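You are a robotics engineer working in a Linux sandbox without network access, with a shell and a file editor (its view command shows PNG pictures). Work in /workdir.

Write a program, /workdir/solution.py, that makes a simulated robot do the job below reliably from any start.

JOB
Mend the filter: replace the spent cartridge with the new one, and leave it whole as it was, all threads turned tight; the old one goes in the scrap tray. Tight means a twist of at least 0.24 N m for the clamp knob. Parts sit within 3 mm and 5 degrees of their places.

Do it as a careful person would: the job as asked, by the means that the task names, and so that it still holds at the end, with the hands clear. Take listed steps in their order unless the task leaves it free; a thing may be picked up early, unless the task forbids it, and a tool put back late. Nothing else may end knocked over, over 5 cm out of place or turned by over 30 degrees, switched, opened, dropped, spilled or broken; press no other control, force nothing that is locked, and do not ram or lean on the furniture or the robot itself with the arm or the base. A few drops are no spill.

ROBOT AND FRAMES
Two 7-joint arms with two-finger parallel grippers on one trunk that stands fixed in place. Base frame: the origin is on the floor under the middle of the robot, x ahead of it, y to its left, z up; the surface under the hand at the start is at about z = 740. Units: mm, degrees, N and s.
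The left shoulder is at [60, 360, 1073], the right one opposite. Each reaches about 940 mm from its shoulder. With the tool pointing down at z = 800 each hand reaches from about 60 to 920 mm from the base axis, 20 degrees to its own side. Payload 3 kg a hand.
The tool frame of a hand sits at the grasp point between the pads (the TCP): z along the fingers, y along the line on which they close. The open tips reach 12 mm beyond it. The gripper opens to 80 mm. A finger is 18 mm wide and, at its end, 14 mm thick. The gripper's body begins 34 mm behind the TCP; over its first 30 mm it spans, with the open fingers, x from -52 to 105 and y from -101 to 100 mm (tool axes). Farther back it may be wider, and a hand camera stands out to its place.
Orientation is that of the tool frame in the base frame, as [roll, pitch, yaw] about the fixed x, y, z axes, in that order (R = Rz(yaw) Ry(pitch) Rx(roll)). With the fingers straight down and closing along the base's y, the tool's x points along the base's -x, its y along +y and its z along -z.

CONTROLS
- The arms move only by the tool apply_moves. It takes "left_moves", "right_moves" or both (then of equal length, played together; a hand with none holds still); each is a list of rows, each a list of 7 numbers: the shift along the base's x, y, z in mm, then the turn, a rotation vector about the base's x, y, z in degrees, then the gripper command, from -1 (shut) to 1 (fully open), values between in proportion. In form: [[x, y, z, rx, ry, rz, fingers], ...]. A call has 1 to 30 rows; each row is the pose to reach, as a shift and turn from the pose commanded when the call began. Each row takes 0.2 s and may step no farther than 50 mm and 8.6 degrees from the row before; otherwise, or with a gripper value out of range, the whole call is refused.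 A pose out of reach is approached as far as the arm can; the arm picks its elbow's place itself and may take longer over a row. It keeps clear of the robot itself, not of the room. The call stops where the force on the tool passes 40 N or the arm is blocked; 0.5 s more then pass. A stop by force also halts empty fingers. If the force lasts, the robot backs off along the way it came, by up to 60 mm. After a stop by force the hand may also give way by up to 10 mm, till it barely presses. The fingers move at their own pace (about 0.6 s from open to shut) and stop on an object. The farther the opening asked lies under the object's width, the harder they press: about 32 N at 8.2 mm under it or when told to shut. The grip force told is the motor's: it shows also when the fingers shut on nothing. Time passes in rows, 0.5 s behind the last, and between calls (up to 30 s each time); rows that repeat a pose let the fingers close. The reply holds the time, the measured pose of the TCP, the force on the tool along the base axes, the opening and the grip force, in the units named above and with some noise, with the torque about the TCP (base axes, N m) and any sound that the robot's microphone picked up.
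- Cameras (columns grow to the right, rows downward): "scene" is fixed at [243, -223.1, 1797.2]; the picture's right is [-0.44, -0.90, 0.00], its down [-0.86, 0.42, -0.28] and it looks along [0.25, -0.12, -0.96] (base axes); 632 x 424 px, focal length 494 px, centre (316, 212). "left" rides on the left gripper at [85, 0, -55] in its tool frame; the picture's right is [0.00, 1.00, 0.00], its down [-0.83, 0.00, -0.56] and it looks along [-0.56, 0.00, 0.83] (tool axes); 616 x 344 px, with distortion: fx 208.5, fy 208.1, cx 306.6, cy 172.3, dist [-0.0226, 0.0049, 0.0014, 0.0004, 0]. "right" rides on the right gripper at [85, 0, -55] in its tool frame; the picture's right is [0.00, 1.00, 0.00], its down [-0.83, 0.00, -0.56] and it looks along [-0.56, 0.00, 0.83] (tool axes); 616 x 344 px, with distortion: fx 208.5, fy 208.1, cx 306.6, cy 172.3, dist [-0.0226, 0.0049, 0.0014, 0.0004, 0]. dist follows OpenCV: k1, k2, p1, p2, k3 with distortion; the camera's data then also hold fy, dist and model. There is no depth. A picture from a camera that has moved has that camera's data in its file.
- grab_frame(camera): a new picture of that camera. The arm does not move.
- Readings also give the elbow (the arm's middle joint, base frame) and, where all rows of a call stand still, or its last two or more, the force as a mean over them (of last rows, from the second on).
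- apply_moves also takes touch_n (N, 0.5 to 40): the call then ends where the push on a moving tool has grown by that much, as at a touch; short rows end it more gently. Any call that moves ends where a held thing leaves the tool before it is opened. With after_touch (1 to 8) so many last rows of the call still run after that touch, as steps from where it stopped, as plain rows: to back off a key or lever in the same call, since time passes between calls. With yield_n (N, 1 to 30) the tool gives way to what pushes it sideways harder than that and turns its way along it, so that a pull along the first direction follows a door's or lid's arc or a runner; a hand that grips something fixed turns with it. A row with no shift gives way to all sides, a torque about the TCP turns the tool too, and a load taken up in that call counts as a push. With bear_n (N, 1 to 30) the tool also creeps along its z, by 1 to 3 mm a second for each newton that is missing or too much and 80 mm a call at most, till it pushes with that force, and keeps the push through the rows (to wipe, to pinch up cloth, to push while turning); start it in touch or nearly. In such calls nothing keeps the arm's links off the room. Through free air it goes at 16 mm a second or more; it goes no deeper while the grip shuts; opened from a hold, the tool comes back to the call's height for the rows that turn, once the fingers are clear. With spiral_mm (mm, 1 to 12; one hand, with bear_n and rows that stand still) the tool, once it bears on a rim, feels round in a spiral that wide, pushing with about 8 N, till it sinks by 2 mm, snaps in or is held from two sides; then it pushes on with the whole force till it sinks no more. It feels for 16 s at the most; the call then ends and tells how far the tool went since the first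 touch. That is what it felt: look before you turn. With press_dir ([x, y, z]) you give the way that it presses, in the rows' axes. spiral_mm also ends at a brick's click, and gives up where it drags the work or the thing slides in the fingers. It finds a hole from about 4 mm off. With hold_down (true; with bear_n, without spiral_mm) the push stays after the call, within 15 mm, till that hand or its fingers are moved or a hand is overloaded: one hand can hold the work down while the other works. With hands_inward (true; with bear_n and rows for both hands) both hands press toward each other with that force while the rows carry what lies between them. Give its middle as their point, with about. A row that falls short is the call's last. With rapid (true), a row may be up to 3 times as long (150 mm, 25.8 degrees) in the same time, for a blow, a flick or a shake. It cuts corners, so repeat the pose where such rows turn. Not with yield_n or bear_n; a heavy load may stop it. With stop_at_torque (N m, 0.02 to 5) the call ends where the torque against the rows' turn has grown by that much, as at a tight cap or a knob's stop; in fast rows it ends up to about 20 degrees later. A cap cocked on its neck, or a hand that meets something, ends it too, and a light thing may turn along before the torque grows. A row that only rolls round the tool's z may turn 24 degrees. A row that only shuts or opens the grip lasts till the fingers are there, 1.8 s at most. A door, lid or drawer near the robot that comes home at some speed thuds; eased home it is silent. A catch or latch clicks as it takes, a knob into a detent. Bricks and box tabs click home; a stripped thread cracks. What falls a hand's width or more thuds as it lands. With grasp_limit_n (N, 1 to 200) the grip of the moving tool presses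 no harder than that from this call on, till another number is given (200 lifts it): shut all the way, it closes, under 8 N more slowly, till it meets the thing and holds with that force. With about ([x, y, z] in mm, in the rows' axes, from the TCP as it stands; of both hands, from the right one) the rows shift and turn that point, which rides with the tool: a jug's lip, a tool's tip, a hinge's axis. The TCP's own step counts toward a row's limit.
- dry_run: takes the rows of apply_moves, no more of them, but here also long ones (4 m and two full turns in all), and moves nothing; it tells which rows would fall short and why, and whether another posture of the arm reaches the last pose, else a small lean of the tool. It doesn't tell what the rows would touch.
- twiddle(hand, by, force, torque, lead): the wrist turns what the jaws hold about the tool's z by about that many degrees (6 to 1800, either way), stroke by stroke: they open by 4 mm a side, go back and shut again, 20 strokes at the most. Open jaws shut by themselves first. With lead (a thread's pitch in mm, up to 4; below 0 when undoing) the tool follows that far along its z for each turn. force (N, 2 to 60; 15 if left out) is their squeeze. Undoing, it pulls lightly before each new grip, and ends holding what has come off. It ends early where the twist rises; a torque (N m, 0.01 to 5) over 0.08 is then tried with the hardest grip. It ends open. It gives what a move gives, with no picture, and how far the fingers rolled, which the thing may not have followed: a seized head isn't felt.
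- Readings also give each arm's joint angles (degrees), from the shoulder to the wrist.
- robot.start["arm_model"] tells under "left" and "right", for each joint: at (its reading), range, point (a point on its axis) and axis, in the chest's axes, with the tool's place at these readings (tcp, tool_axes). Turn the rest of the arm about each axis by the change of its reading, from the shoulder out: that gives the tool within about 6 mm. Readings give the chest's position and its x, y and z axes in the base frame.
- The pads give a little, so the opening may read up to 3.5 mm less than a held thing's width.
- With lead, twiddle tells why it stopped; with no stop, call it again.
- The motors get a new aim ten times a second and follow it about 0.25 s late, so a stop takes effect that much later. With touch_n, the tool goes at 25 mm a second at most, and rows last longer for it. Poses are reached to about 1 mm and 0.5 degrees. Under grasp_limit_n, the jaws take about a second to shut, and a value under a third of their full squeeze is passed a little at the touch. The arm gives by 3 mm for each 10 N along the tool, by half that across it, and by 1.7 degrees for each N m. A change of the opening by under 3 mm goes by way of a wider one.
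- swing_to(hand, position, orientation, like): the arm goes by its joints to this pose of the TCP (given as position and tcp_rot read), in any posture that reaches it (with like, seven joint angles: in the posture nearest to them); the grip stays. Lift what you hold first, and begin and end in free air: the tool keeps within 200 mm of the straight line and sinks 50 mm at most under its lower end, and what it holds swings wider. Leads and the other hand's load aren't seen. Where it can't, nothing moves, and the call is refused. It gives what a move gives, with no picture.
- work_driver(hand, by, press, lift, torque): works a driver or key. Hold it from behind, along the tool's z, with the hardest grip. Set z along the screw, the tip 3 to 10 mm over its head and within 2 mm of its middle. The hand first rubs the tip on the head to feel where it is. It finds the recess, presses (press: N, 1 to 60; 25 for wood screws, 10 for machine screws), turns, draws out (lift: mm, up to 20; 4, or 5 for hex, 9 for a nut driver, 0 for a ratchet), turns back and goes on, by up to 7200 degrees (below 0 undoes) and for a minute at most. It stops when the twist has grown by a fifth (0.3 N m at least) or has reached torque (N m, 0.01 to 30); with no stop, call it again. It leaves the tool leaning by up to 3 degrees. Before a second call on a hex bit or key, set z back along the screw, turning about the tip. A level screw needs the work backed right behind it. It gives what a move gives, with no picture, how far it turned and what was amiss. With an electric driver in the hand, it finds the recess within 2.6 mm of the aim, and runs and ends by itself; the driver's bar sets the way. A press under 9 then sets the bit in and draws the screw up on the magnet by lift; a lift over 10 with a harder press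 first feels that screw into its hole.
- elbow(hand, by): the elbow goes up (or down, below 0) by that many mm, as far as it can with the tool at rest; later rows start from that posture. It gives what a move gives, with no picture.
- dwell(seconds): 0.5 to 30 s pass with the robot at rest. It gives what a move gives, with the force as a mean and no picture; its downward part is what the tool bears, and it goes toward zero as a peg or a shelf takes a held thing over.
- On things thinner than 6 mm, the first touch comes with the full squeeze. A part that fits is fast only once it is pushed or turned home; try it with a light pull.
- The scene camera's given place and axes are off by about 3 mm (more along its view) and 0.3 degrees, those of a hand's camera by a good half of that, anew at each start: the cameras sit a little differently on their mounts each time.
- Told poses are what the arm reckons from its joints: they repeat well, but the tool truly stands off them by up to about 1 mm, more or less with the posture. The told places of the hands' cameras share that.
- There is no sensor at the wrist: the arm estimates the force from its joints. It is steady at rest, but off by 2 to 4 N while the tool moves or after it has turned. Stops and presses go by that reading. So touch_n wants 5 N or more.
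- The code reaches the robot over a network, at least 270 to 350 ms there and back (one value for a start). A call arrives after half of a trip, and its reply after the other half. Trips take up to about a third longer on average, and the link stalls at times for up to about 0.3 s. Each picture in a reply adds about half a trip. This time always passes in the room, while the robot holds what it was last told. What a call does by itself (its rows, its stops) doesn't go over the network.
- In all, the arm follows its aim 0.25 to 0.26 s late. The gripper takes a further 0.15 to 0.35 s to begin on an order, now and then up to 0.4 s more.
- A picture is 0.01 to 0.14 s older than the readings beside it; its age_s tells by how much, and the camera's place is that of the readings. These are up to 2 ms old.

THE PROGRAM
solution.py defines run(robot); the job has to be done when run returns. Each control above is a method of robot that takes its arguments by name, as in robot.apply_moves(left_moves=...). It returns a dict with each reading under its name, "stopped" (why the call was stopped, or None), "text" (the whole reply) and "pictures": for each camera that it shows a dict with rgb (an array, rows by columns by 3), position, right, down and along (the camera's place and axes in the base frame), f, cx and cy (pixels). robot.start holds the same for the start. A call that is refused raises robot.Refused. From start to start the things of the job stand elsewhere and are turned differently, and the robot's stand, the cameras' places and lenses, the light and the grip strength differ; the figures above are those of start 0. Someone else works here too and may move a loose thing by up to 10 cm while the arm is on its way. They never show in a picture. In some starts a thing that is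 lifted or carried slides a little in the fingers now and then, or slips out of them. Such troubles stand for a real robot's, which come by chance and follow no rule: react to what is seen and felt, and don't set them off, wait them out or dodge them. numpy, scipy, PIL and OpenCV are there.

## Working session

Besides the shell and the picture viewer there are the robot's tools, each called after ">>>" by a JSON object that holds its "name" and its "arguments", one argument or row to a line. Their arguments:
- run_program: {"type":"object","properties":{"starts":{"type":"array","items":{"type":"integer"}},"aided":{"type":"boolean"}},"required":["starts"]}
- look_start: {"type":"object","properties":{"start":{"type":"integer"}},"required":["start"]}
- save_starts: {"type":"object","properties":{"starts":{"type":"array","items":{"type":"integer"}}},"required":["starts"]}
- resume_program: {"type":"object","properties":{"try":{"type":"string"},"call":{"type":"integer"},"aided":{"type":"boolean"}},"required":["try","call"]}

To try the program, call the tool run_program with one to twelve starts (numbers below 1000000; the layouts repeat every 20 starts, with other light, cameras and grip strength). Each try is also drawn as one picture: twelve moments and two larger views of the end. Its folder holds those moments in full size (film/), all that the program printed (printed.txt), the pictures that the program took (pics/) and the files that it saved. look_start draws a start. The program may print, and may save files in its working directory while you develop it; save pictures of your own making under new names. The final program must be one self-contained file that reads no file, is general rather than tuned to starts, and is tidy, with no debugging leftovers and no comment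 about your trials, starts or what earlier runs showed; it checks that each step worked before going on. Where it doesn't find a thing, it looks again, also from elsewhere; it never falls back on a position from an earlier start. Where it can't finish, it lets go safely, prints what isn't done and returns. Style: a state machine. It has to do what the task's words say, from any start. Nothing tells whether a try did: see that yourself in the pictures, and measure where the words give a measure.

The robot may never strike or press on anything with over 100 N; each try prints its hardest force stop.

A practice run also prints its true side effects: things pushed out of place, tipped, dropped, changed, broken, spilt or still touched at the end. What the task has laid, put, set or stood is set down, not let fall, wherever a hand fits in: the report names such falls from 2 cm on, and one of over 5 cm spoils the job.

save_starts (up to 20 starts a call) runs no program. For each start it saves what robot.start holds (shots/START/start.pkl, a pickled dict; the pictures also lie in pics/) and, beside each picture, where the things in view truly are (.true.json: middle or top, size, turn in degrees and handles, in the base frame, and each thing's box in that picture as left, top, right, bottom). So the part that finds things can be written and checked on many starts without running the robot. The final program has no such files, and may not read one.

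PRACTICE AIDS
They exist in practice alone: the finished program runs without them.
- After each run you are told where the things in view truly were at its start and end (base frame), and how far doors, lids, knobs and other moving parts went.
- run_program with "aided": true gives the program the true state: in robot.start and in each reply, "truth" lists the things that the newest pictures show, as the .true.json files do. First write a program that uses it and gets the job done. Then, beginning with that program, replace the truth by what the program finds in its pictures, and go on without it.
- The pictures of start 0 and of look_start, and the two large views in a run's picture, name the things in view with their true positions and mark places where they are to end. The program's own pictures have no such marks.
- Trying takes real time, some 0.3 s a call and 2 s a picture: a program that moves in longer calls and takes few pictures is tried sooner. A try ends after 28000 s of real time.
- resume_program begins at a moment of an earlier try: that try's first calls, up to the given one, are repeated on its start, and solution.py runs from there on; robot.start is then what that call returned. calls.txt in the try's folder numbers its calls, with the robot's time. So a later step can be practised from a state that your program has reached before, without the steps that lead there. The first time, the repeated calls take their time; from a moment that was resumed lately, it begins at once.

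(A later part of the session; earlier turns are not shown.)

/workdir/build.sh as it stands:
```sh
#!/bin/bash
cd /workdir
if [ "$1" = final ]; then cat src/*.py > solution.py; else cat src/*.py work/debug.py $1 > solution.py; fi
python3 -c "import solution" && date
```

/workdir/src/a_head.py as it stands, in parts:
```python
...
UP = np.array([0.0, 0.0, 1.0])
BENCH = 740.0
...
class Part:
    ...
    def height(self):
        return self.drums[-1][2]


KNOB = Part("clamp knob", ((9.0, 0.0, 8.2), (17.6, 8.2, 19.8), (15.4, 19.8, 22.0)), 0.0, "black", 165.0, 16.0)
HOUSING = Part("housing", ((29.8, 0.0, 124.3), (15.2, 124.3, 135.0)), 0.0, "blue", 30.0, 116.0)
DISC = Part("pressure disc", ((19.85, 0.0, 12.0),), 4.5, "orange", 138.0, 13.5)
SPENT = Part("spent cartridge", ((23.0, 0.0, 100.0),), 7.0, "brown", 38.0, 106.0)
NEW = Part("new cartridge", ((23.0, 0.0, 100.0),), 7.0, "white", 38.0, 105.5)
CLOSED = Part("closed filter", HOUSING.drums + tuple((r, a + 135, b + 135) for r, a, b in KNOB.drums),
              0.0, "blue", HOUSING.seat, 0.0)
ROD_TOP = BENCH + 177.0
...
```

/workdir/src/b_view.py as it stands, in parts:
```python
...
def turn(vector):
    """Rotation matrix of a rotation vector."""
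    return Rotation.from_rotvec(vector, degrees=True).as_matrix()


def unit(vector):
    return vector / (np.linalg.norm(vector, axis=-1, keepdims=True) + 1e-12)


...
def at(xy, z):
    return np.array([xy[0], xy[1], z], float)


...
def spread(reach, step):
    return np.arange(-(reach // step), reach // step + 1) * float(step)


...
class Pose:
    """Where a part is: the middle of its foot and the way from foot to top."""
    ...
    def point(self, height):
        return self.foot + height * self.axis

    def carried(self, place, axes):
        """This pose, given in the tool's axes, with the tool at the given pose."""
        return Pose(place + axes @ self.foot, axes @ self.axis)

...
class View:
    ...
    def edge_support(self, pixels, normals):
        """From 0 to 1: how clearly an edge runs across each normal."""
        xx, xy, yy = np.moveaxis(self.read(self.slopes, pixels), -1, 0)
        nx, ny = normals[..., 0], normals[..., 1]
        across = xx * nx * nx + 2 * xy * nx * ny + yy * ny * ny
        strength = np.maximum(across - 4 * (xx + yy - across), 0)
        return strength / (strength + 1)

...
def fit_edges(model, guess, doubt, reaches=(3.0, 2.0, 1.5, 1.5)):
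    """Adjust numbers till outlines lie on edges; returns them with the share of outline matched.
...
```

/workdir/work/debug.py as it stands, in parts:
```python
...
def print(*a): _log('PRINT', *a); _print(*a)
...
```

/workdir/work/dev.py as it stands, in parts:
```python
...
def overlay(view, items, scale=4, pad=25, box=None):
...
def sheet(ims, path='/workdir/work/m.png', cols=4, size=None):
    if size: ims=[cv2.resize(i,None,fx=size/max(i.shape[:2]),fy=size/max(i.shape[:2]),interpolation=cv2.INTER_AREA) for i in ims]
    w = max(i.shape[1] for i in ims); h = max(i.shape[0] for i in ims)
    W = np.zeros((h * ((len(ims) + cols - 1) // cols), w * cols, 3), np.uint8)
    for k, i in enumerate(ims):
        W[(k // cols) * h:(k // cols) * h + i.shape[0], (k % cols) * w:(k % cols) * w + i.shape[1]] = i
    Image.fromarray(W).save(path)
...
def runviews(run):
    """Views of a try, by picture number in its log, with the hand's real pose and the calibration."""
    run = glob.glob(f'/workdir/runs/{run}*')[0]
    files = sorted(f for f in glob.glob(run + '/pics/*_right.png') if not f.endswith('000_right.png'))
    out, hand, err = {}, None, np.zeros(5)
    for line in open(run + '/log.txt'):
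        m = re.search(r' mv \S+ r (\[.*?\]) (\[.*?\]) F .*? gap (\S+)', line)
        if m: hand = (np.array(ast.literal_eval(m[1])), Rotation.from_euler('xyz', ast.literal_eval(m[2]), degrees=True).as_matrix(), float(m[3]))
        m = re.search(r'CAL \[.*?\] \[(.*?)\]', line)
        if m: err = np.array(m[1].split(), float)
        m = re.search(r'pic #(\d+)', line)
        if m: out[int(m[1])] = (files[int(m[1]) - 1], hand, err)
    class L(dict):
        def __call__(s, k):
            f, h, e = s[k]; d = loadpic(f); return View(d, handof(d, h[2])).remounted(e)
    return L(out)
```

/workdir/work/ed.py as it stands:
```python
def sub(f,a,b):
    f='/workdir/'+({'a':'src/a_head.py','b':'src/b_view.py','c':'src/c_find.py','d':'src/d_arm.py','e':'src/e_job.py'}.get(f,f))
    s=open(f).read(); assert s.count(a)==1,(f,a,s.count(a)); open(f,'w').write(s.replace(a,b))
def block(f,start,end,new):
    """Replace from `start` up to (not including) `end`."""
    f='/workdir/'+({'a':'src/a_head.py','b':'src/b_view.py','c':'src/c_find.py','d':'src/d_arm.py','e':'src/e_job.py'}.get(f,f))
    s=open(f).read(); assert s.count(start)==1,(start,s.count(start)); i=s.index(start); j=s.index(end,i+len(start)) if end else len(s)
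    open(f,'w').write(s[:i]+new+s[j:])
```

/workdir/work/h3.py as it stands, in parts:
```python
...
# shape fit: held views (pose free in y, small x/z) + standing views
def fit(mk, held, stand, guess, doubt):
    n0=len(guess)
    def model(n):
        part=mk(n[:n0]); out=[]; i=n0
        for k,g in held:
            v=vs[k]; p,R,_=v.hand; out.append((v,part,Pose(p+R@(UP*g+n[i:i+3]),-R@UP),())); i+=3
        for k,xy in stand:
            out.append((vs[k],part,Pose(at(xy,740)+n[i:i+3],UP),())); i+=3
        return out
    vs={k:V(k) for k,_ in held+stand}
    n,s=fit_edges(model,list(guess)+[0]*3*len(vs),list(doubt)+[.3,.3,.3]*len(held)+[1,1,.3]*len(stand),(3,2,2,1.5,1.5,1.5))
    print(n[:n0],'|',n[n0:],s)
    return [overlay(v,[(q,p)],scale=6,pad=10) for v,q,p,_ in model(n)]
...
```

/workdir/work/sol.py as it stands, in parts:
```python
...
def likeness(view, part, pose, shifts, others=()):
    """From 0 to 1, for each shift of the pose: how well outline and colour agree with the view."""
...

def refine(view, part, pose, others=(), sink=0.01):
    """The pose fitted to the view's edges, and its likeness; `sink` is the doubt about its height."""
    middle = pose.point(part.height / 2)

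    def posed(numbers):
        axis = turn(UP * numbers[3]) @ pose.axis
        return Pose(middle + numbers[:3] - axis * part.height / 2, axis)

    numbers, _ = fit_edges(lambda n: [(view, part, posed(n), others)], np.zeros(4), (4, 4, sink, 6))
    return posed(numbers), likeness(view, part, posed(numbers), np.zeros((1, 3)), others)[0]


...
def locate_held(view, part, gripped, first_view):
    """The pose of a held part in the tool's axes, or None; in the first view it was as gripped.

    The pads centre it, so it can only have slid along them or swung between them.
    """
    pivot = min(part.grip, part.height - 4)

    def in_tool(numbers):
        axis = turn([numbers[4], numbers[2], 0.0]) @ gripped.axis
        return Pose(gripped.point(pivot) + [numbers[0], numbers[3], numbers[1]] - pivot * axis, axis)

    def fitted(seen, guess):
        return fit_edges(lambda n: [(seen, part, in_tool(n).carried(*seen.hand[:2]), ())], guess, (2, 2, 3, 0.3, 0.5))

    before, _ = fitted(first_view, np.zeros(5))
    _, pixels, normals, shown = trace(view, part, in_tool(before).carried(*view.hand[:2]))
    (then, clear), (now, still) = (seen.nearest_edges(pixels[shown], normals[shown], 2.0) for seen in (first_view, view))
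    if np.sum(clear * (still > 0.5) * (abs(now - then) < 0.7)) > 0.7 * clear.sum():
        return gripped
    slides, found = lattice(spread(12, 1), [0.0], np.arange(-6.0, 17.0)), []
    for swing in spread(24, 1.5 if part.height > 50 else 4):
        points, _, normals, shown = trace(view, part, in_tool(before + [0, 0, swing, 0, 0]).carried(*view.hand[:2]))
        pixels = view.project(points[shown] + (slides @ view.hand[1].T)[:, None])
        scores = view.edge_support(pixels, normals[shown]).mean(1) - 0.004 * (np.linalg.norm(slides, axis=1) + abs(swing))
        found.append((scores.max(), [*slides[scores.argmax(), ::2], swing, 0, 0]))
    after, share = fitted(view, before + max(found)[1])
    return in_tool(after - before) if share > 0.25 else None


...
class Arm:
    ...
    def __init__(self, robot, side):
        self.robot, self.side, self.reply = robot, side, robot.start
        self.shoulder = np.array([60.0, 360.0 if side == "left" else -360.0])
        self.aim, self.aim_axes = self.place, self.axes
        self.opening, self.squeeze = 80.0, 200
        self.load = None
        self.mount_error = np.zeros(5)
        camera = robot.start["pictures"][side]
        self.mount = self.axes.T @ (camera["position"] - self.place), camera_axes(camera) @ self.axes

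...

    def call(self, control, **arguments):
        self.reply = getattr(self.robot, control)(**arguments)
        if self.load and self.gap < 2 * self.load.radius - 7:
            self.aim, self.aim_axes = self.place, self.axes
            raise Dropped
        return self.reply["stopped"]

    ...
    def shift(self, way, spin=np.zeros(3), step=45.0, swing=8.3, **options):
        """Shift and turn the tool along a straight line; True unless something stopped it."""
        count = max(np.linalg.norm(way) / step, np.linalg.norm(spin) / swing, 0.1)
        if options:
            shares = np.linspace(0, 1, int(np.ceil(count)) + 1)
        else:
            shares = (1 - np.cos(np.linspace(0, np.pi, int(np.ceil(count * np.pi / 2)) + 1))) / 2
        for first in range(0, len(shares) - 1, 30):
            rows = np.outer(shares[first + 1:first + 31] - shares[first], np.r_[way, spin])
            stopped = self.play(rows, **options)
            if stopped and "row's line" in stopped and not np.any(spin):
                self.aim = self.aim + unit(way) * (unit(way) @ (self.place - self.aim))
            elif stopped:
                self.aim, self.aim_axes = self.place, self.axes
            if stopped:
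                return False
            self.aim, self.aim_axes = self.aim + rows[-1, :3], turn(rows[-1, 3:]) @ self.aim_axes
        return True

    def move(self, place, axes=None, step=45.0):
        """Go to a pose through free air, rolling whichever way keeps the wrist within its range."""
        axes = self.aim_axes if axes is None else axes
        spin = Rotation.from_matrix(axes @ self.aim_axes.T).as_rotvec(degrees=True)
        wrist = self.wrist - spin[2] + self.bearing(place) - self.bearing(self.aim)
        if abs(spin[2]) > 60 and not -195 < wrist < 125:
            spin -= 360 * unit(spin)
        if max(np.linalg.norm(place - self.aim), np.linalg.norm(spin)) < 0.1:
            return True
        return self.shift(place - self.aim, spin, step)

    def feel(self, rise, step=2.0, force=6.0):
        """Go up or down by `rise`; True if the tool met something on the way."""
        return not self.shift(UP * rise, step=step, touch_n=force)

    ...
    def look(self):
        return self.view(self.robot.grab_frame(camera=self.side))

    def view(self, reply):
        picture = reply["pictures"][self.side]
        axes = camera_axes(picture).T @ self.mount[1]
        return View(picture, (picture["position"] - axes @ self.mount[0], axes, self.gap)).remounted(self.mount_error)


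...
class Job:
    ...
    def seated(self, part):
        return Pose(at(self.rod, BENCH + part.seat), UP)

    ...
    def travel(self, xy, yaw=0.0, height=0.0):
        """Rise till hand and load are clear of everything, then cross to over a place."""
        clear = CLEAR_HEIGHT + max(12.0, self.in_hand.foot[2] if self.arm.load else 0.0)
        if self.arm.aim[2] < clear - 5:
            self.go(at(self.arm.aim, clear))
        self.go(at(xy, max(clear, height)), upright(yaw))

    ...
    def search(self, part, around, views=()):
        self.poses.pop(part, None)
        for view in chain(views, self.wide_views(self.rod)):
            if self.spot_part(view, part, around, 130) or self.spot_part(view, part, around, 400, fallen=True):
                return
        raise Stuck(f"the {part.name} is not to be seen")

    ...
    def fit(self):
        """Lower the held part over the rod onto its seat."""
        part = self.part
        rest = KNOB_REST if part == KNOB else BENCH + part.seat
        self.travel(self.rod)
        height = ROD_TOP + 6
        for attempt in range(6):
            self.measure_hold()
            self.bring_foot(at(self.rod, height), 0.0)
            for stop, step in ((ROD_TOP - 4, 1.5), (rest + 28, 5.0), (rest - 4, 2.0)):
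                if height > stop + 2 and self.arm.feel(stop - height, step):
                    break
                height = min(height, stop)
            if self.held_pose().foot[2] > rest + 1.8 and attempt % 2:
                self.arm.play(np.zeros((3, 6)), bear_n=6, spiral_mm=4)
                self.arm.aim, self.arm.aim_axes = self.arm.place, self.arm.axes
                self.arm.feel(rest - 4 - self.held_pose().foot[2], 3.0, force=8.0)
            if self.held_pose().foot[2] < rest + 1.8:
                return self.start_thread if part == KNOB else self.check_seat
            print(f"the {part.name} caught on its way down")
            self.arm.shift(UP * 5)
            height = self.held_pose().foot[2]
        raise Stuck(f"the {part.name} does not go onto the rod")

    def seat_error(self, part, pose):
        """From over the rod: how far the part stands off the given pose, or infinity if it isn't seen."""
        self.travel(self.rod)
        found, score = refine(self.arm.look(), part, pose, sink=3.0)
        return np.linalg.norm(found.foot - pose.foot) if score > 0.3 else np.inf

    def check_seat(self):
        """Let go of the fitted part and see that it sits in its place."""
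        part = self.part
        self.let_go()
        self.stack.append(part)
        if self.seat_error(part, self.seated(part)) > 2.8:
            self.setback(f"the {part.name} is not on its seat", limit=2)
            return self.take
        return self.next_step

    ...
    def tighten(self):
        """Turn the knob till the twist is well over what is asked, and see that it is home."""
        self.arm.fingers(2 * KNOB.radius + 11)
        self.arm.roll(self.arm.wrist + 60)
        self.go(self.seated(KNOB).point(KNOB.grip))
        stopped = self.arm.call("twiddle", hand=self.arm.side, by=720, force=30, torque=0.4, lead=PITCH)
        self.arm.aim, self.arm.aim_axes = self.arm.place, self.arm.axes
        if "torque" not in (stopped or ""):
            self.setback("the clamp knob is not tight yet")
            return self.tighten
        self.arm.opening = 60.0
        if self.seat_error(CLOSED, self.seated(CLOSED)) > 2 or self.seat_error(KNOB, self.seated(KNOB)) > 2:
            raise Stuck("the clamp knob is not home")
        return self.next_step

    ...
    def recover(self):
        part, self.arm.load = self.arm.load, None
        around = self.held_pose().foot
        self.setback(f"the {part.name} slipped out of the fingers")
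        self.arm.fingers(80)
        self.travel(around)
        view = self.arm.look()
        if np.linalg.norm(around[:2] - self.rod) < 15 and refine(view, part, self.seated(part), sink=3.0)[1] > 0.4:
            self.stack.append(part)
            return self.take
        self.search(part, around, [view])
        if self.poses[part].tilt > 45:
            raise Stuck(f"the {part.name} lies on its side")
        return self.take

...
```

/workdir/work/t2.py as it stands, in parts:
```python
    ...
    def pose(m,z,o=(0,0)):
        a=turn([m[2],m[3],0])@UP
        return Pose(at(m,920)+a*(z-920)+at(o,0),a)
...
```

```bash
cd /workdir && cat > work/seg.sh <<'E'
#!/bin/bash
# seg.sh RUN from to  (call numbers)
awk -v a=$2 -v b=$3 '$1>=a && $1<=b' /workdir/runs/$1/log.txt | sed -E 's/ el -?[0-9]+//; s/ +/ /g; s/, /,/g; s/\.0([],])/\1/g; s/locate_held/held/; s/the commanded pose.*TRUE/TRUE/; s/TOUCH[^T]*/TOUCH /' | { if [ -z "$4" ]; then sed -E 's/ q \[[^]]*\]//'; else cat; fi; } | cut -c1-${W:-200} | head -70
E
chmod +x work/seg.sh; work/seg.sh 010_start3 147 170 q; work/seg.sh 010_start3 196 207; work/seg.sh 010_start7 69 81
```

```text
147 289.2 mv 12 r [534.4,48.5,956.9] [180,0,-119.8] F [-0.5,1,1.3] gap 59.5 0.0 q [23,22,20,108,-9,52,-14] 
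148 289.2 pic #24 
148 289.2 locate pressure disc reach 0 -> [534.33 48.83 740. ] [0. 0. 1.] 0.86 TRUE [534,49,746] foot 740.0 tilt 0
148 289.2 locate clamp knob reach 0 -> [441.75 25.98 740. ] [0. 0. 1.] 0.64 TRUE [440,27,751] foot 740.0 tilt 0
148 289.2 locate pressure disc reach 0 -> [534.34 48.8 740. ] [0. 0. 1.] 0.86 TRUE [534,49,746] foot 740.0 tilt 0
149 291.8 mv 6 r [533.8,48.9,798.4] [180,-0.1,-119.9] F [-4,1.5,3.1] gap 59.5 0.1 q [26,38,15,109,-16,35,-9] 
150 291.8 pic #25 
150 291.8 locate pressure disc reach 0 -> [534.46 48.95 740. ] [0. 0. 1.] 0.76 TRUE [534,49,746] foot 740.0 tilt 0
151 293.6 mv 1 r [533.8,49.2,773.5] [180,0,-119.9] F [-0.1,-0.6,2.6] gap 59.5 0.1 q [27,41,14,108,-17,33,-8] 
152 295.5 mv 5 r [534.4,49,753.4] [180,0,-119.9] F [0,-0.5,-0.1] gap 59.5 0.0 q [28,44,13,107,-17,32,-8] 
153 297.4 mv 1 r [534.3,48.9,753.3] [180,0,-119.9] F [-1.5,-0.3,0] gap 39.1 36.4 q [28,44,13,107,-17,32,-8] 
153 297.4 STATE lift ('pressure disc','rod')
154 297.4 pic #26 
154 297.4 STATE fit ('pressure disc','rod')
155 300.4 mv 8 r [533.8,48.8,958.3] [180,0,-119.9] F [-1.2,-1,0.9] gap 39.1 36.4 q [22,21,20,108,-9,52,-14] TRUE [533,48,951] foot 945.0 tilt 0
156 303.7 mv 12 r [439.7,-134.8,958.1] [-179.8,0.2,-180] F [0.2,-0.7,-1.1] gap 39.1 35.9 q [17,-8,14,147,3,42,29] TRUE [439,-135,951] foot 945.0 tilt 0
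157 303.7 pic #27 
157 303.7 held pressure disc foot [ 0. 0. 13.3] swing -0.0 roll -0.0 same 1 centre [ 440.13 -134.53 950.8 ] TRUE [439,-134,951] foot 945.0 tilt 0
158 305.3 mv 1 r [439.8,-133.8,936.5] [-179.8,0.2,-179.9] F [0.6,-0.6,-0.1] gap 39.1 35.7 q [17,-6,14,147,2,38,30] TRUE [439,-134,929] foot 923.0 tilt 0
159 307.6 mv 7 r [440.3,-134.3,926.5] [-179.8,0.1,-180] F [0.1,-1.3,-0.7] gap 39.1 36.2 q [17,-4,14,148,1,36,30] TRUE [440,-134,919] foot 913.0 tilt 0
160 308.9 mv 2 r [440.1,-134.9,919.6] [-179.8,0.1,-180] F [2,0.1,1.6] gap 39.1 36.0 q [17,-3,14,148,1,35,30] TRUE [439,-135,912] foot 906.0 tilt 0
161 310.6 mv 16 r [440.7,-134.7,913.4] [-179.8,0.1,-180] F [-2.4,-0.4,-2] gap 39.1 36.0 q [17,-2,14,148,0,34,30] stopped in row 5 TOUCH TRUE [440,-134,906] foot 900.0 tilt 0
161 310.6 PRINT the pressure disc caught on its way down
162 311.6 mv 1 r [440.5,-134.4,918.6] [-179.8,0.2,-180] F [1.5,-3,-2.6] gap 39.1 36.8 q [17,-3,14,148,1,35,30] TRUE [439,-134,911] foot 905.0 tilt 0
163 311.6 pic #28 
163 311.6 held pressure disc foot [ 0. 0. 13.3] swing -0.0 roll -0.0 same 1 centre [ 440.53 -134.57 911.29] TRUE [439,-134,911] foot 905.0 tilt 0
164 313.3 mv 1 r [440.5,-134.4,918.6] [-179.8,0.2,-180] F [1.7,-3.7,-3.6] gap 39.1 36.2 q [17,-3,14,148,1,35,30] TRUE [439,-134,911] foot 905.0 tilt 0
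165 315.1 mv 16 r [440.7,-134.8,913.3] [-179.8,0.2,-179.9] F [-1.5,0.8,1.3] gap 39.1 35.8 q [17,-2,14,148,0,34,30] stopped in row 5 TOUCH TRUE [440,-135,906] foot 900.0 tilt 0
166 335.7 mv 3 r [441.6,-135.6,891.5] [-179.8,-0.1,-179.9] F [-12.7,8.5,9.2] gap 39.1 35.7 q [16,1,14,148,-1,31,31] the right tool went since the first touch: [1.1,-0.8,0] TRUE [441,-135,884] foot 878
167 337.1 mv 2 r [441.5,-135.6,891.5] [-179.9,-0.1,-179.9] F [-3.5,0.5,1.9] gap 39.1 36.1 q [16,1,14,148,-1,31,31] stopped in row 2 TOUCH TRUE [441,-135,884] foot 878.0 tilt 0
167 337.1 STATE check_seat ('pressure disc','rod')
168 339.0 mv 1 r [441.4,-135.6,891.4] [-179.9,0,-180] F [0.6,-1.4,0.2] gap 60.1 0.2 q [16,1,14,148,-1,31,31] 
169 340.5 mv 3 r [443.6,-137.6,956.3] [-179.9,0,-180] F [-0.9,-2.2,1.4] gap 60.1 0.1 q [16,-8,14,146,3,42,28] 
170 341.6 mv 1 r [443.2,-136.4,956.1] [-179.9,0,-179.9] F [-0.7,-1.8,0.5] gap 60.1 0.1 q [16,-8,14,146,3,42,28] 
196 390.1 mv 7 r [441.7,26.1,755.6] [-180,0.2,-0.1] F [-1,-1.1,1.3] gap 55.2 0.0 
197 392.1 mv 1 r [441.7,26,755.6] [-180,0.2,-0.1] F [-1.9,0.1,0.6] gap 33.8 35.5 
197 392.1 STATE lift ('clamp knob','rod')
198 392.1 pic #37 
198 392.1 STATE fit ('clamp knob','rod')
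199 395.2 mv 8 r [441.8,25.5,961] [-180,0.2,-0.1] F [-1,-0.4,-0.8] gap 33.8 36.0 TRUE [440,26,956] foot 945.0 tilt 0
200 402.0 mv 30 r [442.7,-128.9,961.1] [-180,0.1,-171.1] F [1.6,-2.3,-2.4] gap 33.8 36.5 TRUE [444,-128,956] foot 945.0 tilt 0
201 403.9 mv 5 r [442.4,-136.3,960.7] [179.9,0.1,179.9] F [1.7,-0.6,-1.7] gap 33.8 35.6 TRUE [444,-136,956] foot 945.0 tilt 0
202 403.9 pic #38 
202 403.9 held clamp knob foot [ 0. 0. 15.6] swing -0.0 roll -0.0 same 1 centre [ 442.74 -136.47 955.79] TRUE [444,-136,956] foot 945.0 tilt 0
203 405.6 mv 1 r [442.5,-136.2,938.8] [179.9,0.1,179.9] F [1.9,0.7,-1.4] gap 33.8 36.6 TRUE [444,-136,934] foot 923.0 tilt 0
204 407.6 mv 7 r [442.9,-136,932.4] [179.9,0.1,179.9] F [-1.6,-2,0.1] gap 33.8 35.7 stopped in row 6 TOUCH TRUE [444,-136,928] foot 917.0 tilt 0
204 407.6 PRINT the clamp knob caught on its way down
205 408.6 mv 1 r [442.4,-136,937.3] [-180,0,179.9] F [-0.3,-1.9,-0.5] gap 33.8 35.8 TRUE [444,-136,933] foot 922.0 tilt 0
206 408.6 pic #39 
206 408.6 held clamp knob foot [ 0. 0. 15.6] swing -0.0 roll -0.0 same 1 centre [ 442.62 -136.29 933.15] TRUE [444,-136,933] foot 922.0 tilt 0
207 410.2 mv 1 r [442.4,-135.9,937.8] [179.9,0.1,179.9] F [-0.5,-1.5,-1.2] gap 33.8 35.7 TRUE [444,-136,933] foot 922.0 tilt 0
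 69 146.1 mv 11 r [539.5,-135,929.3] [-180,-0.3,13.9] F [-0.2,-0.6,-0.2] gap 33.8 34.7 
 70 147.6 mv 3 r [539.4,-135,932.9] [-180,-0.3,13.7] F [-0.6,0.3,-1.2] gap 33.8 34.9 
 70 147.6 STATE lift ('clamp knob','bench')
 71 147.6 pic #7 
 72 149.6 mv 3 r [539.5,-135.5,961.4] [179.9,0.1,13.7] F [-1.2,-0.2,-0.1] gap 33.8 35.0 TRUE [540,-135,955] foot 944.0 tilt 0
 72 149.6 STATE put_on_bench ('clamp knob','bench')
 72 149.6 free_spot [428.04 -45.92]
 73 156.5 mv 30 r [437.3,-53,961.1] [-179.9,-0.1,-163] F [-2.9,-1.1,-1.7] gap 33.8 33.9 TRUE [437,-53,952] foot 941.0 tilt 0
 74 158.8 mv 7 r [427.5,-46.2,960.9] [-179.9,0,-179.8] F [-4,-1.4,-1.5] gap 33.8 34.7 TRUE [428,-46,952] foot 941.0 tilt 1
 75 158.8 pic #8 
 75 158.8 held clamp knob foot [-4.49 0.07 21.61] swing 4.4 roll 0.0 same 0 centre [430.98 -46.37 950.33] TRUE [428,-46,952] foot 941.0 tilt 1
 75 158.8 locate_tray (array([ 485.04,-295.42]),20) [([488,-291,744],111.0)]
 75 158.8 STATE set_down ('clamp knob','bench')
 76 160.7 mv 1 r [428.1,-46.1,967.2] [-179.9,0,-179.8] F [-3.2,0.1,-1.7] gap 33.8 34.3 TRUE [428,-46,958] foot 947.0 tilt 1
 77 162.9 mv 7 r [424.7,-46.4,777.2] [179.9,-4.4,-179.9] F [-4.1,-0.6,-1.4] gap 33.8 34.0 TRUE [424,-46,768] foot 756.0 tilt 4
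 78 165.9 mv 10 r [425.8,-46.3,760.8] [179.9,-4.3,-179.9] F [-0.3,-0.8,-0.2] gap 33.8 34.7 stopped in row 10 TOUCH TRUE [425,-46,752] foot 739.0 tilt 4
 79 167.4 mv 1 r [424.9,-46.5,761] [179.9,-4.3,-179.9] F [0.4,-1.1,0.1] gap 55.6 0.1 
 80 168.9 mv 3 r [425,-46.2,830] [179.9,-4.3,-179.9] F [0.3,-0.5,-0.7] gap 55.6 0.0 
 81 168.9 pic #9 
 81 168.9 locate clamp knob reach 10 -> [424.95 -46.57 740. ] [0. 0. 1.] 0.59 TRUE [424,-46,751] foot 740.0 tilt 0
 81 168.9 STATE take ('housing','bench')
```

```bash
cd /workdir/work && cat >> dev.py <<'E'
PARTS={p.name:p for p in (KNOB,HOUSING,DISC,SPENT,NEW)}
TNAME=lambda p:'filter housing' if p.name in('housing','closed filter') else p.name
def heldset(prefixes):
    """(run, pic, part, reference view, view, true slide in the tool's axes, true tilt)"""
    for pre in prefixes:
      for d in sorted(glob.glob(f'/workdir/runs/{pre}*')):
        V=runviews(os.path.basename(d)+'/../'+os.path.basename(d)+'/.' if 0 else os.path.basename(d)); T=json.load(open(d+'/truths.json'))
        state=None
        for line in open(d+'/log.txt'):
            m=re.search(r"STATE (\w+) \('(.*?)'",line)
            if m: state,part=m[1],PARTS[m[2]]
            m=re.search(r'pic #(\d+)',line)
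            if m:
                k=int(m[1])
                if state=='lift': ref=k
            if 'locate_held' in line:
                a,b=V(ref),V(k); c=[]
                for v,i in ((a,ref),(b,k)):
                    t=[t for t in T[i-1] if t['name']==TNAME(part)]
                    if t: c.append(v.hand[1].T@(np.array(t[0]['centre'])-v.hand[0])); tilt=t[0]['tilt']
                if len(c)==2: yield os.path.basename(d),k,part,a,b,c[1]-c[0],tilt
E
sed -i "s#run = glob.glob(f'/workdir/runs/{run}\*')\[0\]#run = sorted(glob.glob(f'/workdir/runs/{run}*'))[0]#" dev.py
python3 - <<'E'
from ed import *
sub('c',"guess, (2, 2, 3, 0.3, 0.5))","guess, doubt)")
sub('c',"""    pivot = min(part.grip, part.height - 4)
""","""    pivot, long = min(part.grip, part.height - 4), part.height > 50
    doubt = (0.5, 3, 2, 0.3, 0.3) if long else (0.2, 3, 0.4, 0.3, 0.2)
""")
sub('c',"spread(24, 1.5 if part.height > 50 else 4)","spread(24, 1.5 if long else 4)")
sub('c',"""        scores = view.edge_support(pixels, normals[shown]).mean(1) - 0.004 * (np.linalg.norm(slides, axis=1) + abs(swing))
""","""        oddness = np.sqrt(np.abs(slides[:, 0]) + np.maximum(-slides[:, 2], 0) + abs(swing) / 3)
        scores = view.edge_support(pixels, normals[shown]).mean(1) - 0.08 * oddness
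""")
E
cat > h5.py <<'E'
from dev import *
n=0
for run,k,part,a,b,true,tilt in heldset(sys.argv[1:]):
    e=Pose(UP*part.grip,-UP); r=locate_held(b,part,e,a); n+=1
    if r is None: print(run,k,part.name,'NONE',true); continue
    d=r.point(part.height/2)-e.point(part.height/2)
    if r is not e or np.linalg.norm(true)>1.7: print(run,k,part.name,'est',d,'swing %.1f'%np.degrees(np.arctan2(r.axis[0],-r.axis[2])),'true',true,tilt)
print(n)
E
python3 h5.py 010
cat > s1.py <<'E'
from dev import *
for d in sorted(glob.glob(f'/workdir/runs/{sys.argv[1]}*')):
    V=runviews(os.path.basename(d)); out=[]; first=True
    for line in open(d+'/log.txt'):
        m=re.search(r"STATE (\w+) \('(.*?)'",line)
        if m: state,part=m[1],PARTS[m[2]]
        m=re.search(r'pic #(\d+)',line)
        if m: k=int(m[1])
        m=re.search(r'CAL \[(.*?)\]',line)
        if m: rod=np.array(m[1].split(),float)
        if 'seat_error' in line:
            v=V(k); foot=at(rod,BENCH+part.seat)
            n,s=fit_edges(lambda n:[(v,part,Pose(foot+n,UP),())],np.zeros(3),(.2,.2,3))
            out.append('%s %.1f (%.2f %.2f)'%(part.name[:5],n[2],s,likeness(v,part,Pose(foot+n,UP),np.zeros((1,3)))[0]))
    print(os.path.basename(d),' | '.join(out))
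E
python3 s1.py 010
```

```text
010_start2 8 clamp knob est [-0.    0.1   0.36] swing 0.1 true [-0.35  1.15  0.55] 0
010_start2 14 pressure disc est [-2.03  0.03  1.07] swing -0.1 true [-0.36  0.27 -0.45] 0
010_start2 17 spent cartridge est [-0.75 -0.05  0.38] swing 0.3 true [-0.1   0.02  0.2 ] 0
010_start3 8 clamp knob est [-0.02  0.03  0.1 ] swing -0.1 true [-0.86 -0.44  0.52] 0
010_start3 22 new cartridge est [0.43 0.01 0.15] swing -0.1 true [ 0.05 -0.73 -0.18] 0
010_start3 28 pressure disc est [-0.05 -0.05  0.08] swing -0.1 true [ 1.18 -0.15  0.13] 0
010_start6 8 clamp knob est [0. 0. 0.] swing -0.0 true [-2.   -0.47  0.2 ] 0
010_start6 14 pressure disc est [-2.04  0.05  0.89] swing -0.1 true [ 0.8   1.33 -0.25] 0
010_start7 8 clamp knob est [0.36 0.08 2.77] swing -4.0 true [-1.48  0.76  2.82] 1
010_start8 37 clamp knob est [-0.02 -0.    0.04] swing -0.1 true [0.05 0.34 0.09] 0
51
010_start2 new c -0.3 (0.82 0.83) | press 0.3 (0.60 0.73) | press 0.2 (0.61 0.73) | press 0.5 (0.58 0.72)
010_start3 new c -0.1 (0.82 0.83) | press 0.7 (0.54 0.70) | housi -0.1 (0.65 0.77) | clamp 0.3 (0.61 0.73) | clamp 0.3 (0.60 0.72)
010_start5 new c -1.5 (0.81 0.82) | press -0.1 (0.64 0.72) | housi -0.4 (0.69 0.80) | clamp -0.0 (0.61 0.74) | clamp -0.1 (0.61 0.74)
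010_start6 new c -0.3 (0.83 0.86) | press -0.8 (0.73 0.76) | housi -0.5 (0.72 0.78) | clamp -0.1 (0.54 0.66) | clamp -0.2 (0.55 0.68)
010_start7 new c -1.0 (0.82 0.83) | press 0.8 (0.55 0.71) | housi -0.9 (0.65 0.77) | clamp 0.1 (0.60 0.73) | clamp 0.0 (0.61 0.74)
010_start8 new c -0.9 (0.78 0.81) | press -0.4 (0.64 0.74) | housi -0.1 (0.68 0.76) | clamp -0.0 (0.52 0.63) | clamp -0.0 (0.51 0.62)
```

```bash
cd /workdir/work && cat > h6.py <<'E'
from dev import *
ims=[]
for run,k,part,a,b,true,tilt in heldset(['010_start2','010_start7']):
    if (run[-1],k) in (('2',14),('7',8)):
        e=Pose(UP*part.grip,-UP); r=locate_held(b,part,e,a)
        ims+=[overlay(a,[(part,e.carried(*a.hand[:2]))],scale=4,box=(245,190,375,310)),overlay(b,[(part,r.carried(*b.hand[:2]))],scale=4,box=(245,190,375,310))]
sheet(ims,cols=2)
E
python3 h6.py
```

```text
(no output)
```

View /workdir/work/m.png

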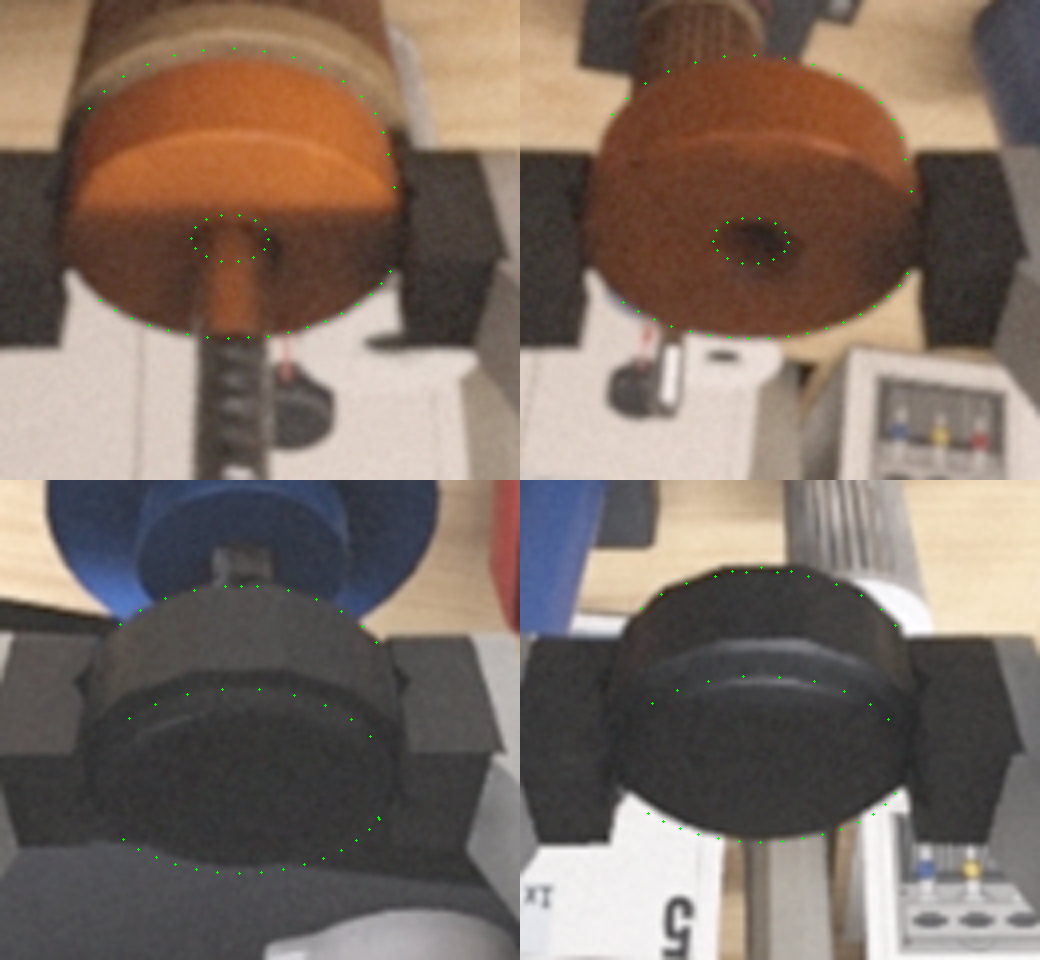

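```bash
cd /workdir/work && python3 - <<'E'
from ed import *
sub('c',"- 0.08 * oddness","- (0.05 if long else 0.15) * oddness")
sub('d',"""        self.aim, self.aim_axes = self.place, self.axes
        self.opening""","""        self.lose_aim()
        self.opening""")
sub('d',"""    def call(self, control, **arguments):
        self.reply = getattr(self.robot, control)(**arguments)
        if self.load and self.gap < 2 * self.load.radius - 7:
            self.aim, self.aim_axes = self.place, self.axes
""",'''    def lose_aim(self):
        """After a stop the aim is known only roughly; the readings of the next free moves refine it."""
        self.aim, self.aim_axes, self.fixes = self.place, self.axes, np.zeros(3)

    def call(self, control, **arguments):
        self.reply = getattr(self.robot, control)(**arguments)
        if self.load and self.gap < 2 * self.load.radius - 7:
            self.lose_aim()
''')
sub('d',"""                self.aim = self.aim + unit(way) * (unit(way) @ (self.place - self.aim))
            elif stopped:
                self.aim, self.aim_axes = self.place, self.axes
""","""                self.aim = self.aim + unit(way) * (unit(way) @ (self.place - self.aim))
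                self.fixes[way != 0] = 0
            elif stopped:
                self.lose_aim()
""")
sub('d',"""        return self.shift(place - self.aim, spin, step)
""","""        if not self.shift(place - self.aim, spin, step):
            return False
        self.fixes = np.minimum(self.fixes + 1, 8)
        lag = Rotation.from_matrix(self.axes @ self.aim_axes.T).as_rotvec(degrees=True)
        self.aim, self.aim_axes = self.aim + (self.place - self.aim) / self.fixes, turn(lag / self.fixes[0]) @ self.aim_axes
        return True
""")
sub('e',"""            for stop, step in ((ROD_TOP - 4, 1.5), (rest + 28, 5.0), (rest - 4, 2.0)):
                if height > stop + 2 and self.arm.feel(stop - height, step):""","""            for stop, step, force in ((ROD_TOP - 4, 1.5, 6.0), (rest + 12, 4.0, 9.0), (rest - 4, 2.0, 7.0)):
                if height > stop + 2 and self.arm.feel(stop - height, step, force):""")
sub('e',"""                self.arm.aim, self.arm.aim_axes = self.arm.place, self.arm.axes
                self.arm.feel""","""                self.arm.lose_aim()
                self.arm.feel""")
sub('e',"""        self.arm.aim, self.arm.aim_axes = self.arm.place, self.arm.axes
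""","""        self.arm.lose_aim()
""")
block('e','    def seat_error','    def check_seat','''    def seat_error(self, part):
        """Look from over the rod how far the part stands over its seat; infinity if it isn't seen near there."""
        self.travel(self.rod)
        seat = self.seated(part)
        pose, score = refine(self.arm.look(), part, seat, doubt=(0.2, 0.2, 3.0))
        return abs(pose.foot[2] - seat.foot[2]) if score > 0.4 else np.inf

''')
sub('e',"self.seat_error(part, self.seated(part)) > 2.8","self.seat_error(part) > 3")
sub('e',"self.seat_error(CLOSED, self.seated(CLOSED)) > 2 or self.seat_error(KNOB, self.seated(KNOB)) > 2","self.seat_error(KNOB) > 1.5")
sub('e',"self.seated(part), sink=3.0)","self.seated(part), doubt=(0.2, 0.2, 3.0))")
sub('c',"others=(), sink=0.01):","others=(), doubt=(4.0, 4.0, 0.01)):")
sub('c',"`sink` is the doubt about its height.","`doubt` is that about its x, y and z.")
sub('c',"(4, 4, sink, 6)","(*doubt, 6)")
E
python3 h5.py 010; cd ..; ./build.sh
```

```text
010_start2 8 clamp knob est [-0.    0.1   0.36] swing 0.1 true [-0.35  1.15  0.55] 0
010_start2 14 pressure disc est [-0.01 -0.14 -0.09] swing -0.0 true [-0.36  0.27 -0.45] 0
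010_start2 17 spent cartridge est [-0.75 -0.05  0.38] swing 0.3 true [-0.1   0.02  0.2 ] 0
010_start3 8 clamp knob est [-0.02  0.03  0.1 ] swing -0.1 true [-0.86 -0.44  0.52] 0
010_start3 22 new cartridge est [0.43 0.01 0.15] swing -0.1 true [ 0.05 -0.73 -0.18] 0
010_start3 28 pressure disc est [-0.05 -0.05  0.08] swing -0.1 true [ 1.18 -0.15  0.13] 0
010_start6 8 clamp knob est [0. 0. 0.] swing -0.0 true [-2.   -0.47  0.2 ] 0
010_start6 14 pressure disc est [-0.01  0.07 -0.1 ] swing 0.0 true [ 0.8   1.33 -0.25] 0
010_start7 8 clamp knob est [-0.03  0.1   3.27] swing -0.1 true [-1.48  0.76  2.82] 1
010_start8 37 clamp knob est [-0.02 -0.    0.04] swing -0.1 true [0.05 0.34 0.09] 0
51
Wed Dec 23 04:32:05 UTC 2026
```

>>> {"name": "run_program", "arguments": {
  "starts": [9,10,11,12,13,14,15,16],
  "aided": true
}}

```text
start 9: the program ran to its end; ended at 494 s after 243 calls; force stops 0; side effects: none; picture: runs/011_start9/film.png
truly, at the start (base frame, mm): new cartridge middle [495.0, -268.0, 790.0], turned -75.0 degrees; filter housing middle [540.0, -385.0, 837.0], turned -90.0 degrees; clamp knob middle [540.0, -385.0, 916.0], turned -90.0 degrees; scrap tray top [477.0, -543.0, 744.0], turned 85.0 degrees; scrap tray middle [477.0, -543.0, 757.0], turned -95.0 degrees; seal ring middle [480.0, -28.0, 744.0], turned 90.0 degrees; seal ring middle [480.0, 30.0, 744.0], turned 90.0 degrees; brass collar middle [545.0, -28.0, 746.0], turned 90.0 degrees; brass collar middle [545.0, 30.0, 746.0], turned 90.0 degrees; ball washer middle [415.0, -28.0, 745.0], turned 90.0 degrees; seal ring middle [480.0, -86.0, 744.0], turned 90.0 degrees; tap bonnet middle [610.0, -28.0, 755.0], turned 90.0 degrees; ball washer middle [415.0, 30.0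, 745.0], turned 90.0 degrees; tap bonnet middle [610.0, 30.0, 755.0], turned 90.0 degrees; brass collar middle [545.0, -86.0, 746.0], turned 90.0 degrees
truly, at the end (base frame, mm): new cartridge middle [540.0, -384.0, 828.0], turned -104.0 degrees; filter housing middle [540.0, -384.0, 837.0], turned -86.0 degrees; clamp knob middle [540.0, -385.0, 916.0], turned -172.0 degrees; spent cartridge middle [473.0, -547.0, 794.0], turned -90.0 degrees; scrap tray top [477.0, -543.0, 744.0], turned 85.0 degrees; scrap tray middle [477.0, -543.0, 757.0], turned -95.0 degrees; water filter leaflet middle [748.0, -498.0, 873.0], turned -79.0 degrees; blue badge middle [460.0, 495.0, 785.0], turned -90.0 degrees
done

start 10: the program ran to its end; ended at 556 s after 233 calls; force stops 0; side effects: none; picture: runs/011_start10/film.png
truly, at the start (base frame, mm): new cartridge middle [676.0, -84.0, 790.0], turned -67.0 degrees; filter housing middle [590.0, -185.0, 837.0], turned -90.0 degrees; clamp knob middle [590.0, -185.0, 916.0], turned -90.0 degrees; scrap tray top [587.0, -398.0, 744.0], turned 96.0 degrees; tap bonnet middle [660.0, 114.0, 755.0], turned 90.0 degrees; brass collar middle [595.0, 114.0, 746.0], turned 90.0 degrees; tap bonnet middle [660.0, 172.0, 755.0], turned 90.0 degrees; seal ring middle [530.0, 114.0, 744.0], turned 90.0 degrees; brass collar middle [595.0, 172.0, 746.0], turned 90.0 degrees; drip grille middle [752.0, 147.0, 751.0], turned -90.0 degrees; seal ring middle [530.0, 172.0, 744.0], turned 90.0 degrees; ball washer middle [465.0, 114.0, 745.0], turned 90.0 degrees; tap bonnet middle [660.0, 230.0, 755.0], turned 90.0 degrees; brass collar middle [595.0, 230.0, 746.0], turned 90.0 degrees; ball washer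 middle [465.0, 172.0, 745.0], turned 90.0 degrees; seal ring middle [530.0, 230.0, 744.0], turned 90.0 degrees
truly, at the end (base frame, mm): new cartridge middle [591.0, -185.0, 828.0], turned -37.0 degrees; filter housing middle [590.0, -185.0, 837.0], turned -90.0 degrees; clamp knob middle [590.0, -185.0, 916.0], turned 154.0 degrees; spent cartridge middle [587.0, -397.0, 794.0], turned -60.0 degrees; scrap tray top [587.0, -398.0, 744.0], turned 96.0 degrees; scrap tray middle [587.0, -398.0, 757.0], turned -84.0 degrees; water filter leaflet middle [815.0, -343.0, 873.0], turned -89.0 degrees
the clamp knob is not tight yet
the clamp knob is not tight yet
done

start 11: the program ran to its end; ended at 559 s after 270 calls; force stops 0; side effects: none; picture: runs/011_start11/film.png
truly, at the start (base frame, mm): new cartridge middle [612.0, -85.0, 790.0], turned -118.0 degrees; filter housing middle [640.0, -235.0, 837.0], turned -90.0 degrees; clamp knob middle [640.0, -235.0, 916.0], turned -90.0 degrees; scrap tray top [569.0, -392.0, 744.0], turned 125.0 degrees; scrap tray middle [569.0, -392.0, 757.0], turned -55.0 degrees; ball washer middle [515.0, 64.0, 745.0], turned 90.0 degrees; ball washer middle [515.0, 122.0, 745.0], turned 90.0 degrees
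truly, at the end (base frame, mm): new cartridge middle [640.0, -235.0, 828.0], turned -118.0 degrees; filter housing middle [641.0, -235.0, 837.0], turned -91.0 degrees; clamp knob middle [640.0, -235.0, 916.0], turned 152.0 degrees; spent cartridge middle [566.0, -390.0, 794.0], turned -90.0 degrees; scrap tray top [569.0, -392.0, 744.0], turned 125.0 degrees; scrap tray middle [569.0, -392.0, 757.0], turned -55.0 degrees; water filter leaflet middle [832.0, -377.0, 873.0], turned -93.0 degrees
the housing slipped out of the fingers
things near the pressure disc have moved
the fingers met something on the way to the pressure disc
the fingers met something on the way to the pressure disc
done

start 12: the program ran to its end; ended at 377 s after 202 calls; force stops 0; side effects: none; picture: runs/011_start12/film.png
truly, at the start (base frame, mm): new cartridge middle [507.0, 3.0, 790.0], turned -139.0 degrees; filter housing middle [540.0, -135.0, 837.0], turned -90.0 degrees; clamp knob middle [540.0, -135.0, 916.0], turned -90.0 degrees; scrap tray top [486.0, -328.0, 744.0], turned 57.0 degrees; scrap tray middle [486.0, -328.0, 757.0], turned -123.0 degrees; ball washer middle [415.0, 164.0, 745.0], turned 90.0 degrees
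truly, at the end (base frame, mm): new cartridge middle [540.0, -135.0, 828.0], turned -136.0 degrees; filter housing middle [539.0, -135.0, 837.0], turned -96.0 degrees; clamp knob middle [401.0, -150.0, 757.0], turned 154.0 degrees; spent cartridge middle [482.0, -334.0, 794.0], turned -90.0 degrees; scrap tray top [486.0, -328.0, 744.0], turned 57.0 degrees; scrap tray middle [486.0, -328.0, 757.0], turned -123.0 degrees; ball washer middle [415.0, 164.0, 745.0], turned 90.0 degrees; seal ring middle [480.0, 164.0, 744.0], turned 90.0 degrees; brass collar middle [545.0, 164.0, 746.0], turned 90.0 degrees; ball washer middle [415.0, 222.0, 745.0], turned 90.0 degrees; tap bonnet middle [610.0, 164.0, 755.0], turned 90.0 degrees; seal ring middle [480.0, 222.0, 744.0], turned 90.0 degrees; brass collar middle [545.0, 222.0, 746.0], turned 90.0 degrees; water filter leaflet middle [789.0, -282.0, 873.0], turned -89.0 degrees; tap bonnet middle [610.0, 222.0, 755.0], turned 90.0 degrees
the clamp knob slipped out of the fingers
not done: the clamp knob lies on its side

start 13: the program ran to its end; ended at 511 s after 247 calls; force stops 0; side effects: none; picture: runs/011_start13/film.png
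truly, at the start (base frame, mm): new cartridge middle [584.0, 24.0, 790.0], turned -28.0 degrees; filter housing middle [540.0, -135.0, 837.0], turned -90.0 degrees; clamp knob middle [540.0, -135.0, 916.0], turned -90.0 degrees; scrap tray top [506.0, -308.0, 744.0], turned 92.0 degrees; tap bonnet middle [610.0, 164.0, 755.0], turned 90.0 degrees; brass collar middle [545.0, 164.0, 746.0], turned 90.0 degrees; tap bonnet middle [610.0, 222.0, 755.0], turned 90.0 degrees; seal ring middle [480.0, 164.0, 744.0], turned 90.0 degrees; brass collar middle [545.0, 222.0, 746.0], turned 90.0 degrees; seal ring middle [480.0, 222.0, 744.0], turned 90.0 degrees; ball washer middle [415.0, 164.0, 745.0], turned 90.0 degrees; tap bonnet middle [610.0, 280.0, 755.0], turned 90.0 degrees; brass collar middle [545.0, 280.0, 746.0], turned 90.0 degrees; ball washer middle [415.0, 222.0, 745.0], turned 90.0 degrees; drip grille middle [702.0, 197.0, 751.0], turned -90.0 degrees; seal ring middle [480.0, 280.0, 744.0], turned 90.0 degrees
truly, at the end (base frame, mm): new cartridge middle [540.0, -135.0, 828.0], turned -28.0 degrees; filter housing middle [540.0, -134.0, 837.0], turned -90.0 degrees; clamp knob middle [540.0, -135.0, 916.0], turned 149.0 degrees; spent cartridge middle [503.0, -309.0, 794.0], turned -90.0 degrees; scrap tray top [506.0, -308.0, 744.0], turned 92.0 degrees; scrap tray middle [506.0, -308.0, 757.0], turned -88.0 degrees; water filter leaflet middle [761.0, -277.0, 873.0], turned -92.0 degrees
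done

start 14: the program ran to its end; ended at 536 s after 231 calls; force stops 0; side effects: none; picture: runs/011_start14/film.png
truly, at the start (base frame, mm): new cartridge middle [513.0, -121.0, 790.0], turned -13.0 degrees; filter housing middle [590.0, -335.0, 837.0], turned -90.0 degrees; clamp knob middle [590.0, -335.0, 916.0], turned -90.0 degrees; scrap tray top [608.0, -535.0, 744.0], turned 66.0 degrees; ball washer middle [465.0, -36.0, 745.0], turned 90.0 degrees; ball washer middle [465.0, 22.0, 745.0], turned 90.0 degrees; ball washer middle [465.0, 80.0, 745.0], turned 90.0 degrees; seal ring middle [530.0, -36.0, 744.0], turned 90.0 degrees; seal ring middle [530.0, 22.0, 744.0], turned 90.0 degrees; seal ring middle [530.0, 80.0, 744.0], turned 90.0 degrees
truly, at the end (base frame, mm): new cartridge middle [590.0, -334.0, 828.0], turned -13.0 degrees; filter housing middle [590.0, -335.0, 837.0], turned -90.0 degrees; clamp knob middle [590.0, -335.0, 916.0], turned -167.0 degrees; spent cartridge middle [606.0, -538.0, 794.0], turned -90.0 degrees; scrap tray top [608.0, -535.0, 744.0], turned 66.0 degrees; scrap tray middle [608.0, -535.0, 757.0], turned -114.0 degrees; water filter leaflet middle [847.0, -490.0, 873.0], turned -90.0 degrees
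the clamp knob is not tight yet
done

start 15: the program ran to its end; ended at 511 s after 244 calls; force stops 0; side effects: none; picture: runs/011_start15/film.png
truly, at the start (base frame, mm): new cartridge middle [530.0, -187.0, 790.0], turned 169.0 degrees; filter housing middle [590.0, -385.0, 837.0], turned -90.0 degrees; clamp knob middle [590.0, -385.0, 916.0], turned -90.0 degrees; scrap tray top [561.0, -584.0, 744.0], turned 56.0 degrees; ball washer middle [465.0, -28.0, 745.0], turned 90.0 degrees; seal ring middle [530.0, -28.0, 744.0], turned 90.0 degrees; ball washer middle [465.0, -86.0, 745.0], turned 90.0 degrees
truly, at the end (base frame, mm): new cartridge middle [591.0, -385.0, 828.0], turned 168.0 degrees; filter housing middle [590.0, -384.0, 837.0], turned -90.0 degrees; clamp knob middle [590.0, -385.0, 916.0], turned -165.0 degrees; spent cartridge middle [561.0, -590.0, 794.0], turned -75.0 degrees; scrap tray top [561.0, -584.0, 744.0], turned 56.0 degrees; scrap tray middle [561.0, -584.0, 757.0], turned -124.0 degrees; water filter leaflet middle [797.0, -525.0, 873.0], turned -94.0 degrees
the pressure disc caught on its way down
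done

start 16: the program ran to its end; ended at 486 s after 245 calls; force stops 0; side effects: none; picture: runs/011_start16/film.png
truly, at the start (base frame, mm): new cartridge middle [428.0, -46.0, 790.0], turned -91.0 degrees; filter housing middle [490.0, -185.0, 837.0], turned -90.0 degrees; clamp knob middle [490.0, -185.0, 916.0], turned -90.0 degrees; scrap tray top [371.0, -177.0, 744.0], turned -4.0 degrees; tap bonnet middle [560.0, 114.0, 755.0], turned 90.0 degrees; brass collar middle [495.0, 114.0, 746.0], turned 90.0 degrees; seal ring middle [430.0, 114.0, 744.0], turned 90.0 degrees; ball washer middle [365.0, 114.0, 745.0], turned 90.0 degrees; tap bonnet middle [560.0, 172.0, 755.0], turned 90.0 degrees; brass collar middle [495.0, 172.0, 746.0], turned 90.0 degrees; scrap tray middle [371.0, -177.0, 757.0], turned 176.0 degrees; seal ring middle [430.0, 172.0, 744.0], turned 90.0 degrees; ball washer middle [365.0, 172.0, 745.0], turned 90.0 degrees
truly, at the end (base frame, mm): new cartridge middle [490.0, -184.0, 828.0], turned -91.0 degrees; filter housing middle [490.0, -184.0, 837.0], turned -90.0 degrees; clamp knob middle [490.0, -185.0, 916.0], turned 158.0 degrees; spent cartridge middle [370.0, -176.0, 794.0], turned -89.0 degrees; scrap tray top [371.0, -177.0, 744.0], turned -4.0 degrees; scrap tray middle [371.0, -177.0, 757.0], turned 176.0 degrees; water filter leaflet middle [684.0, -285.0, 873.0], turned -81.0 degrees
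done
```

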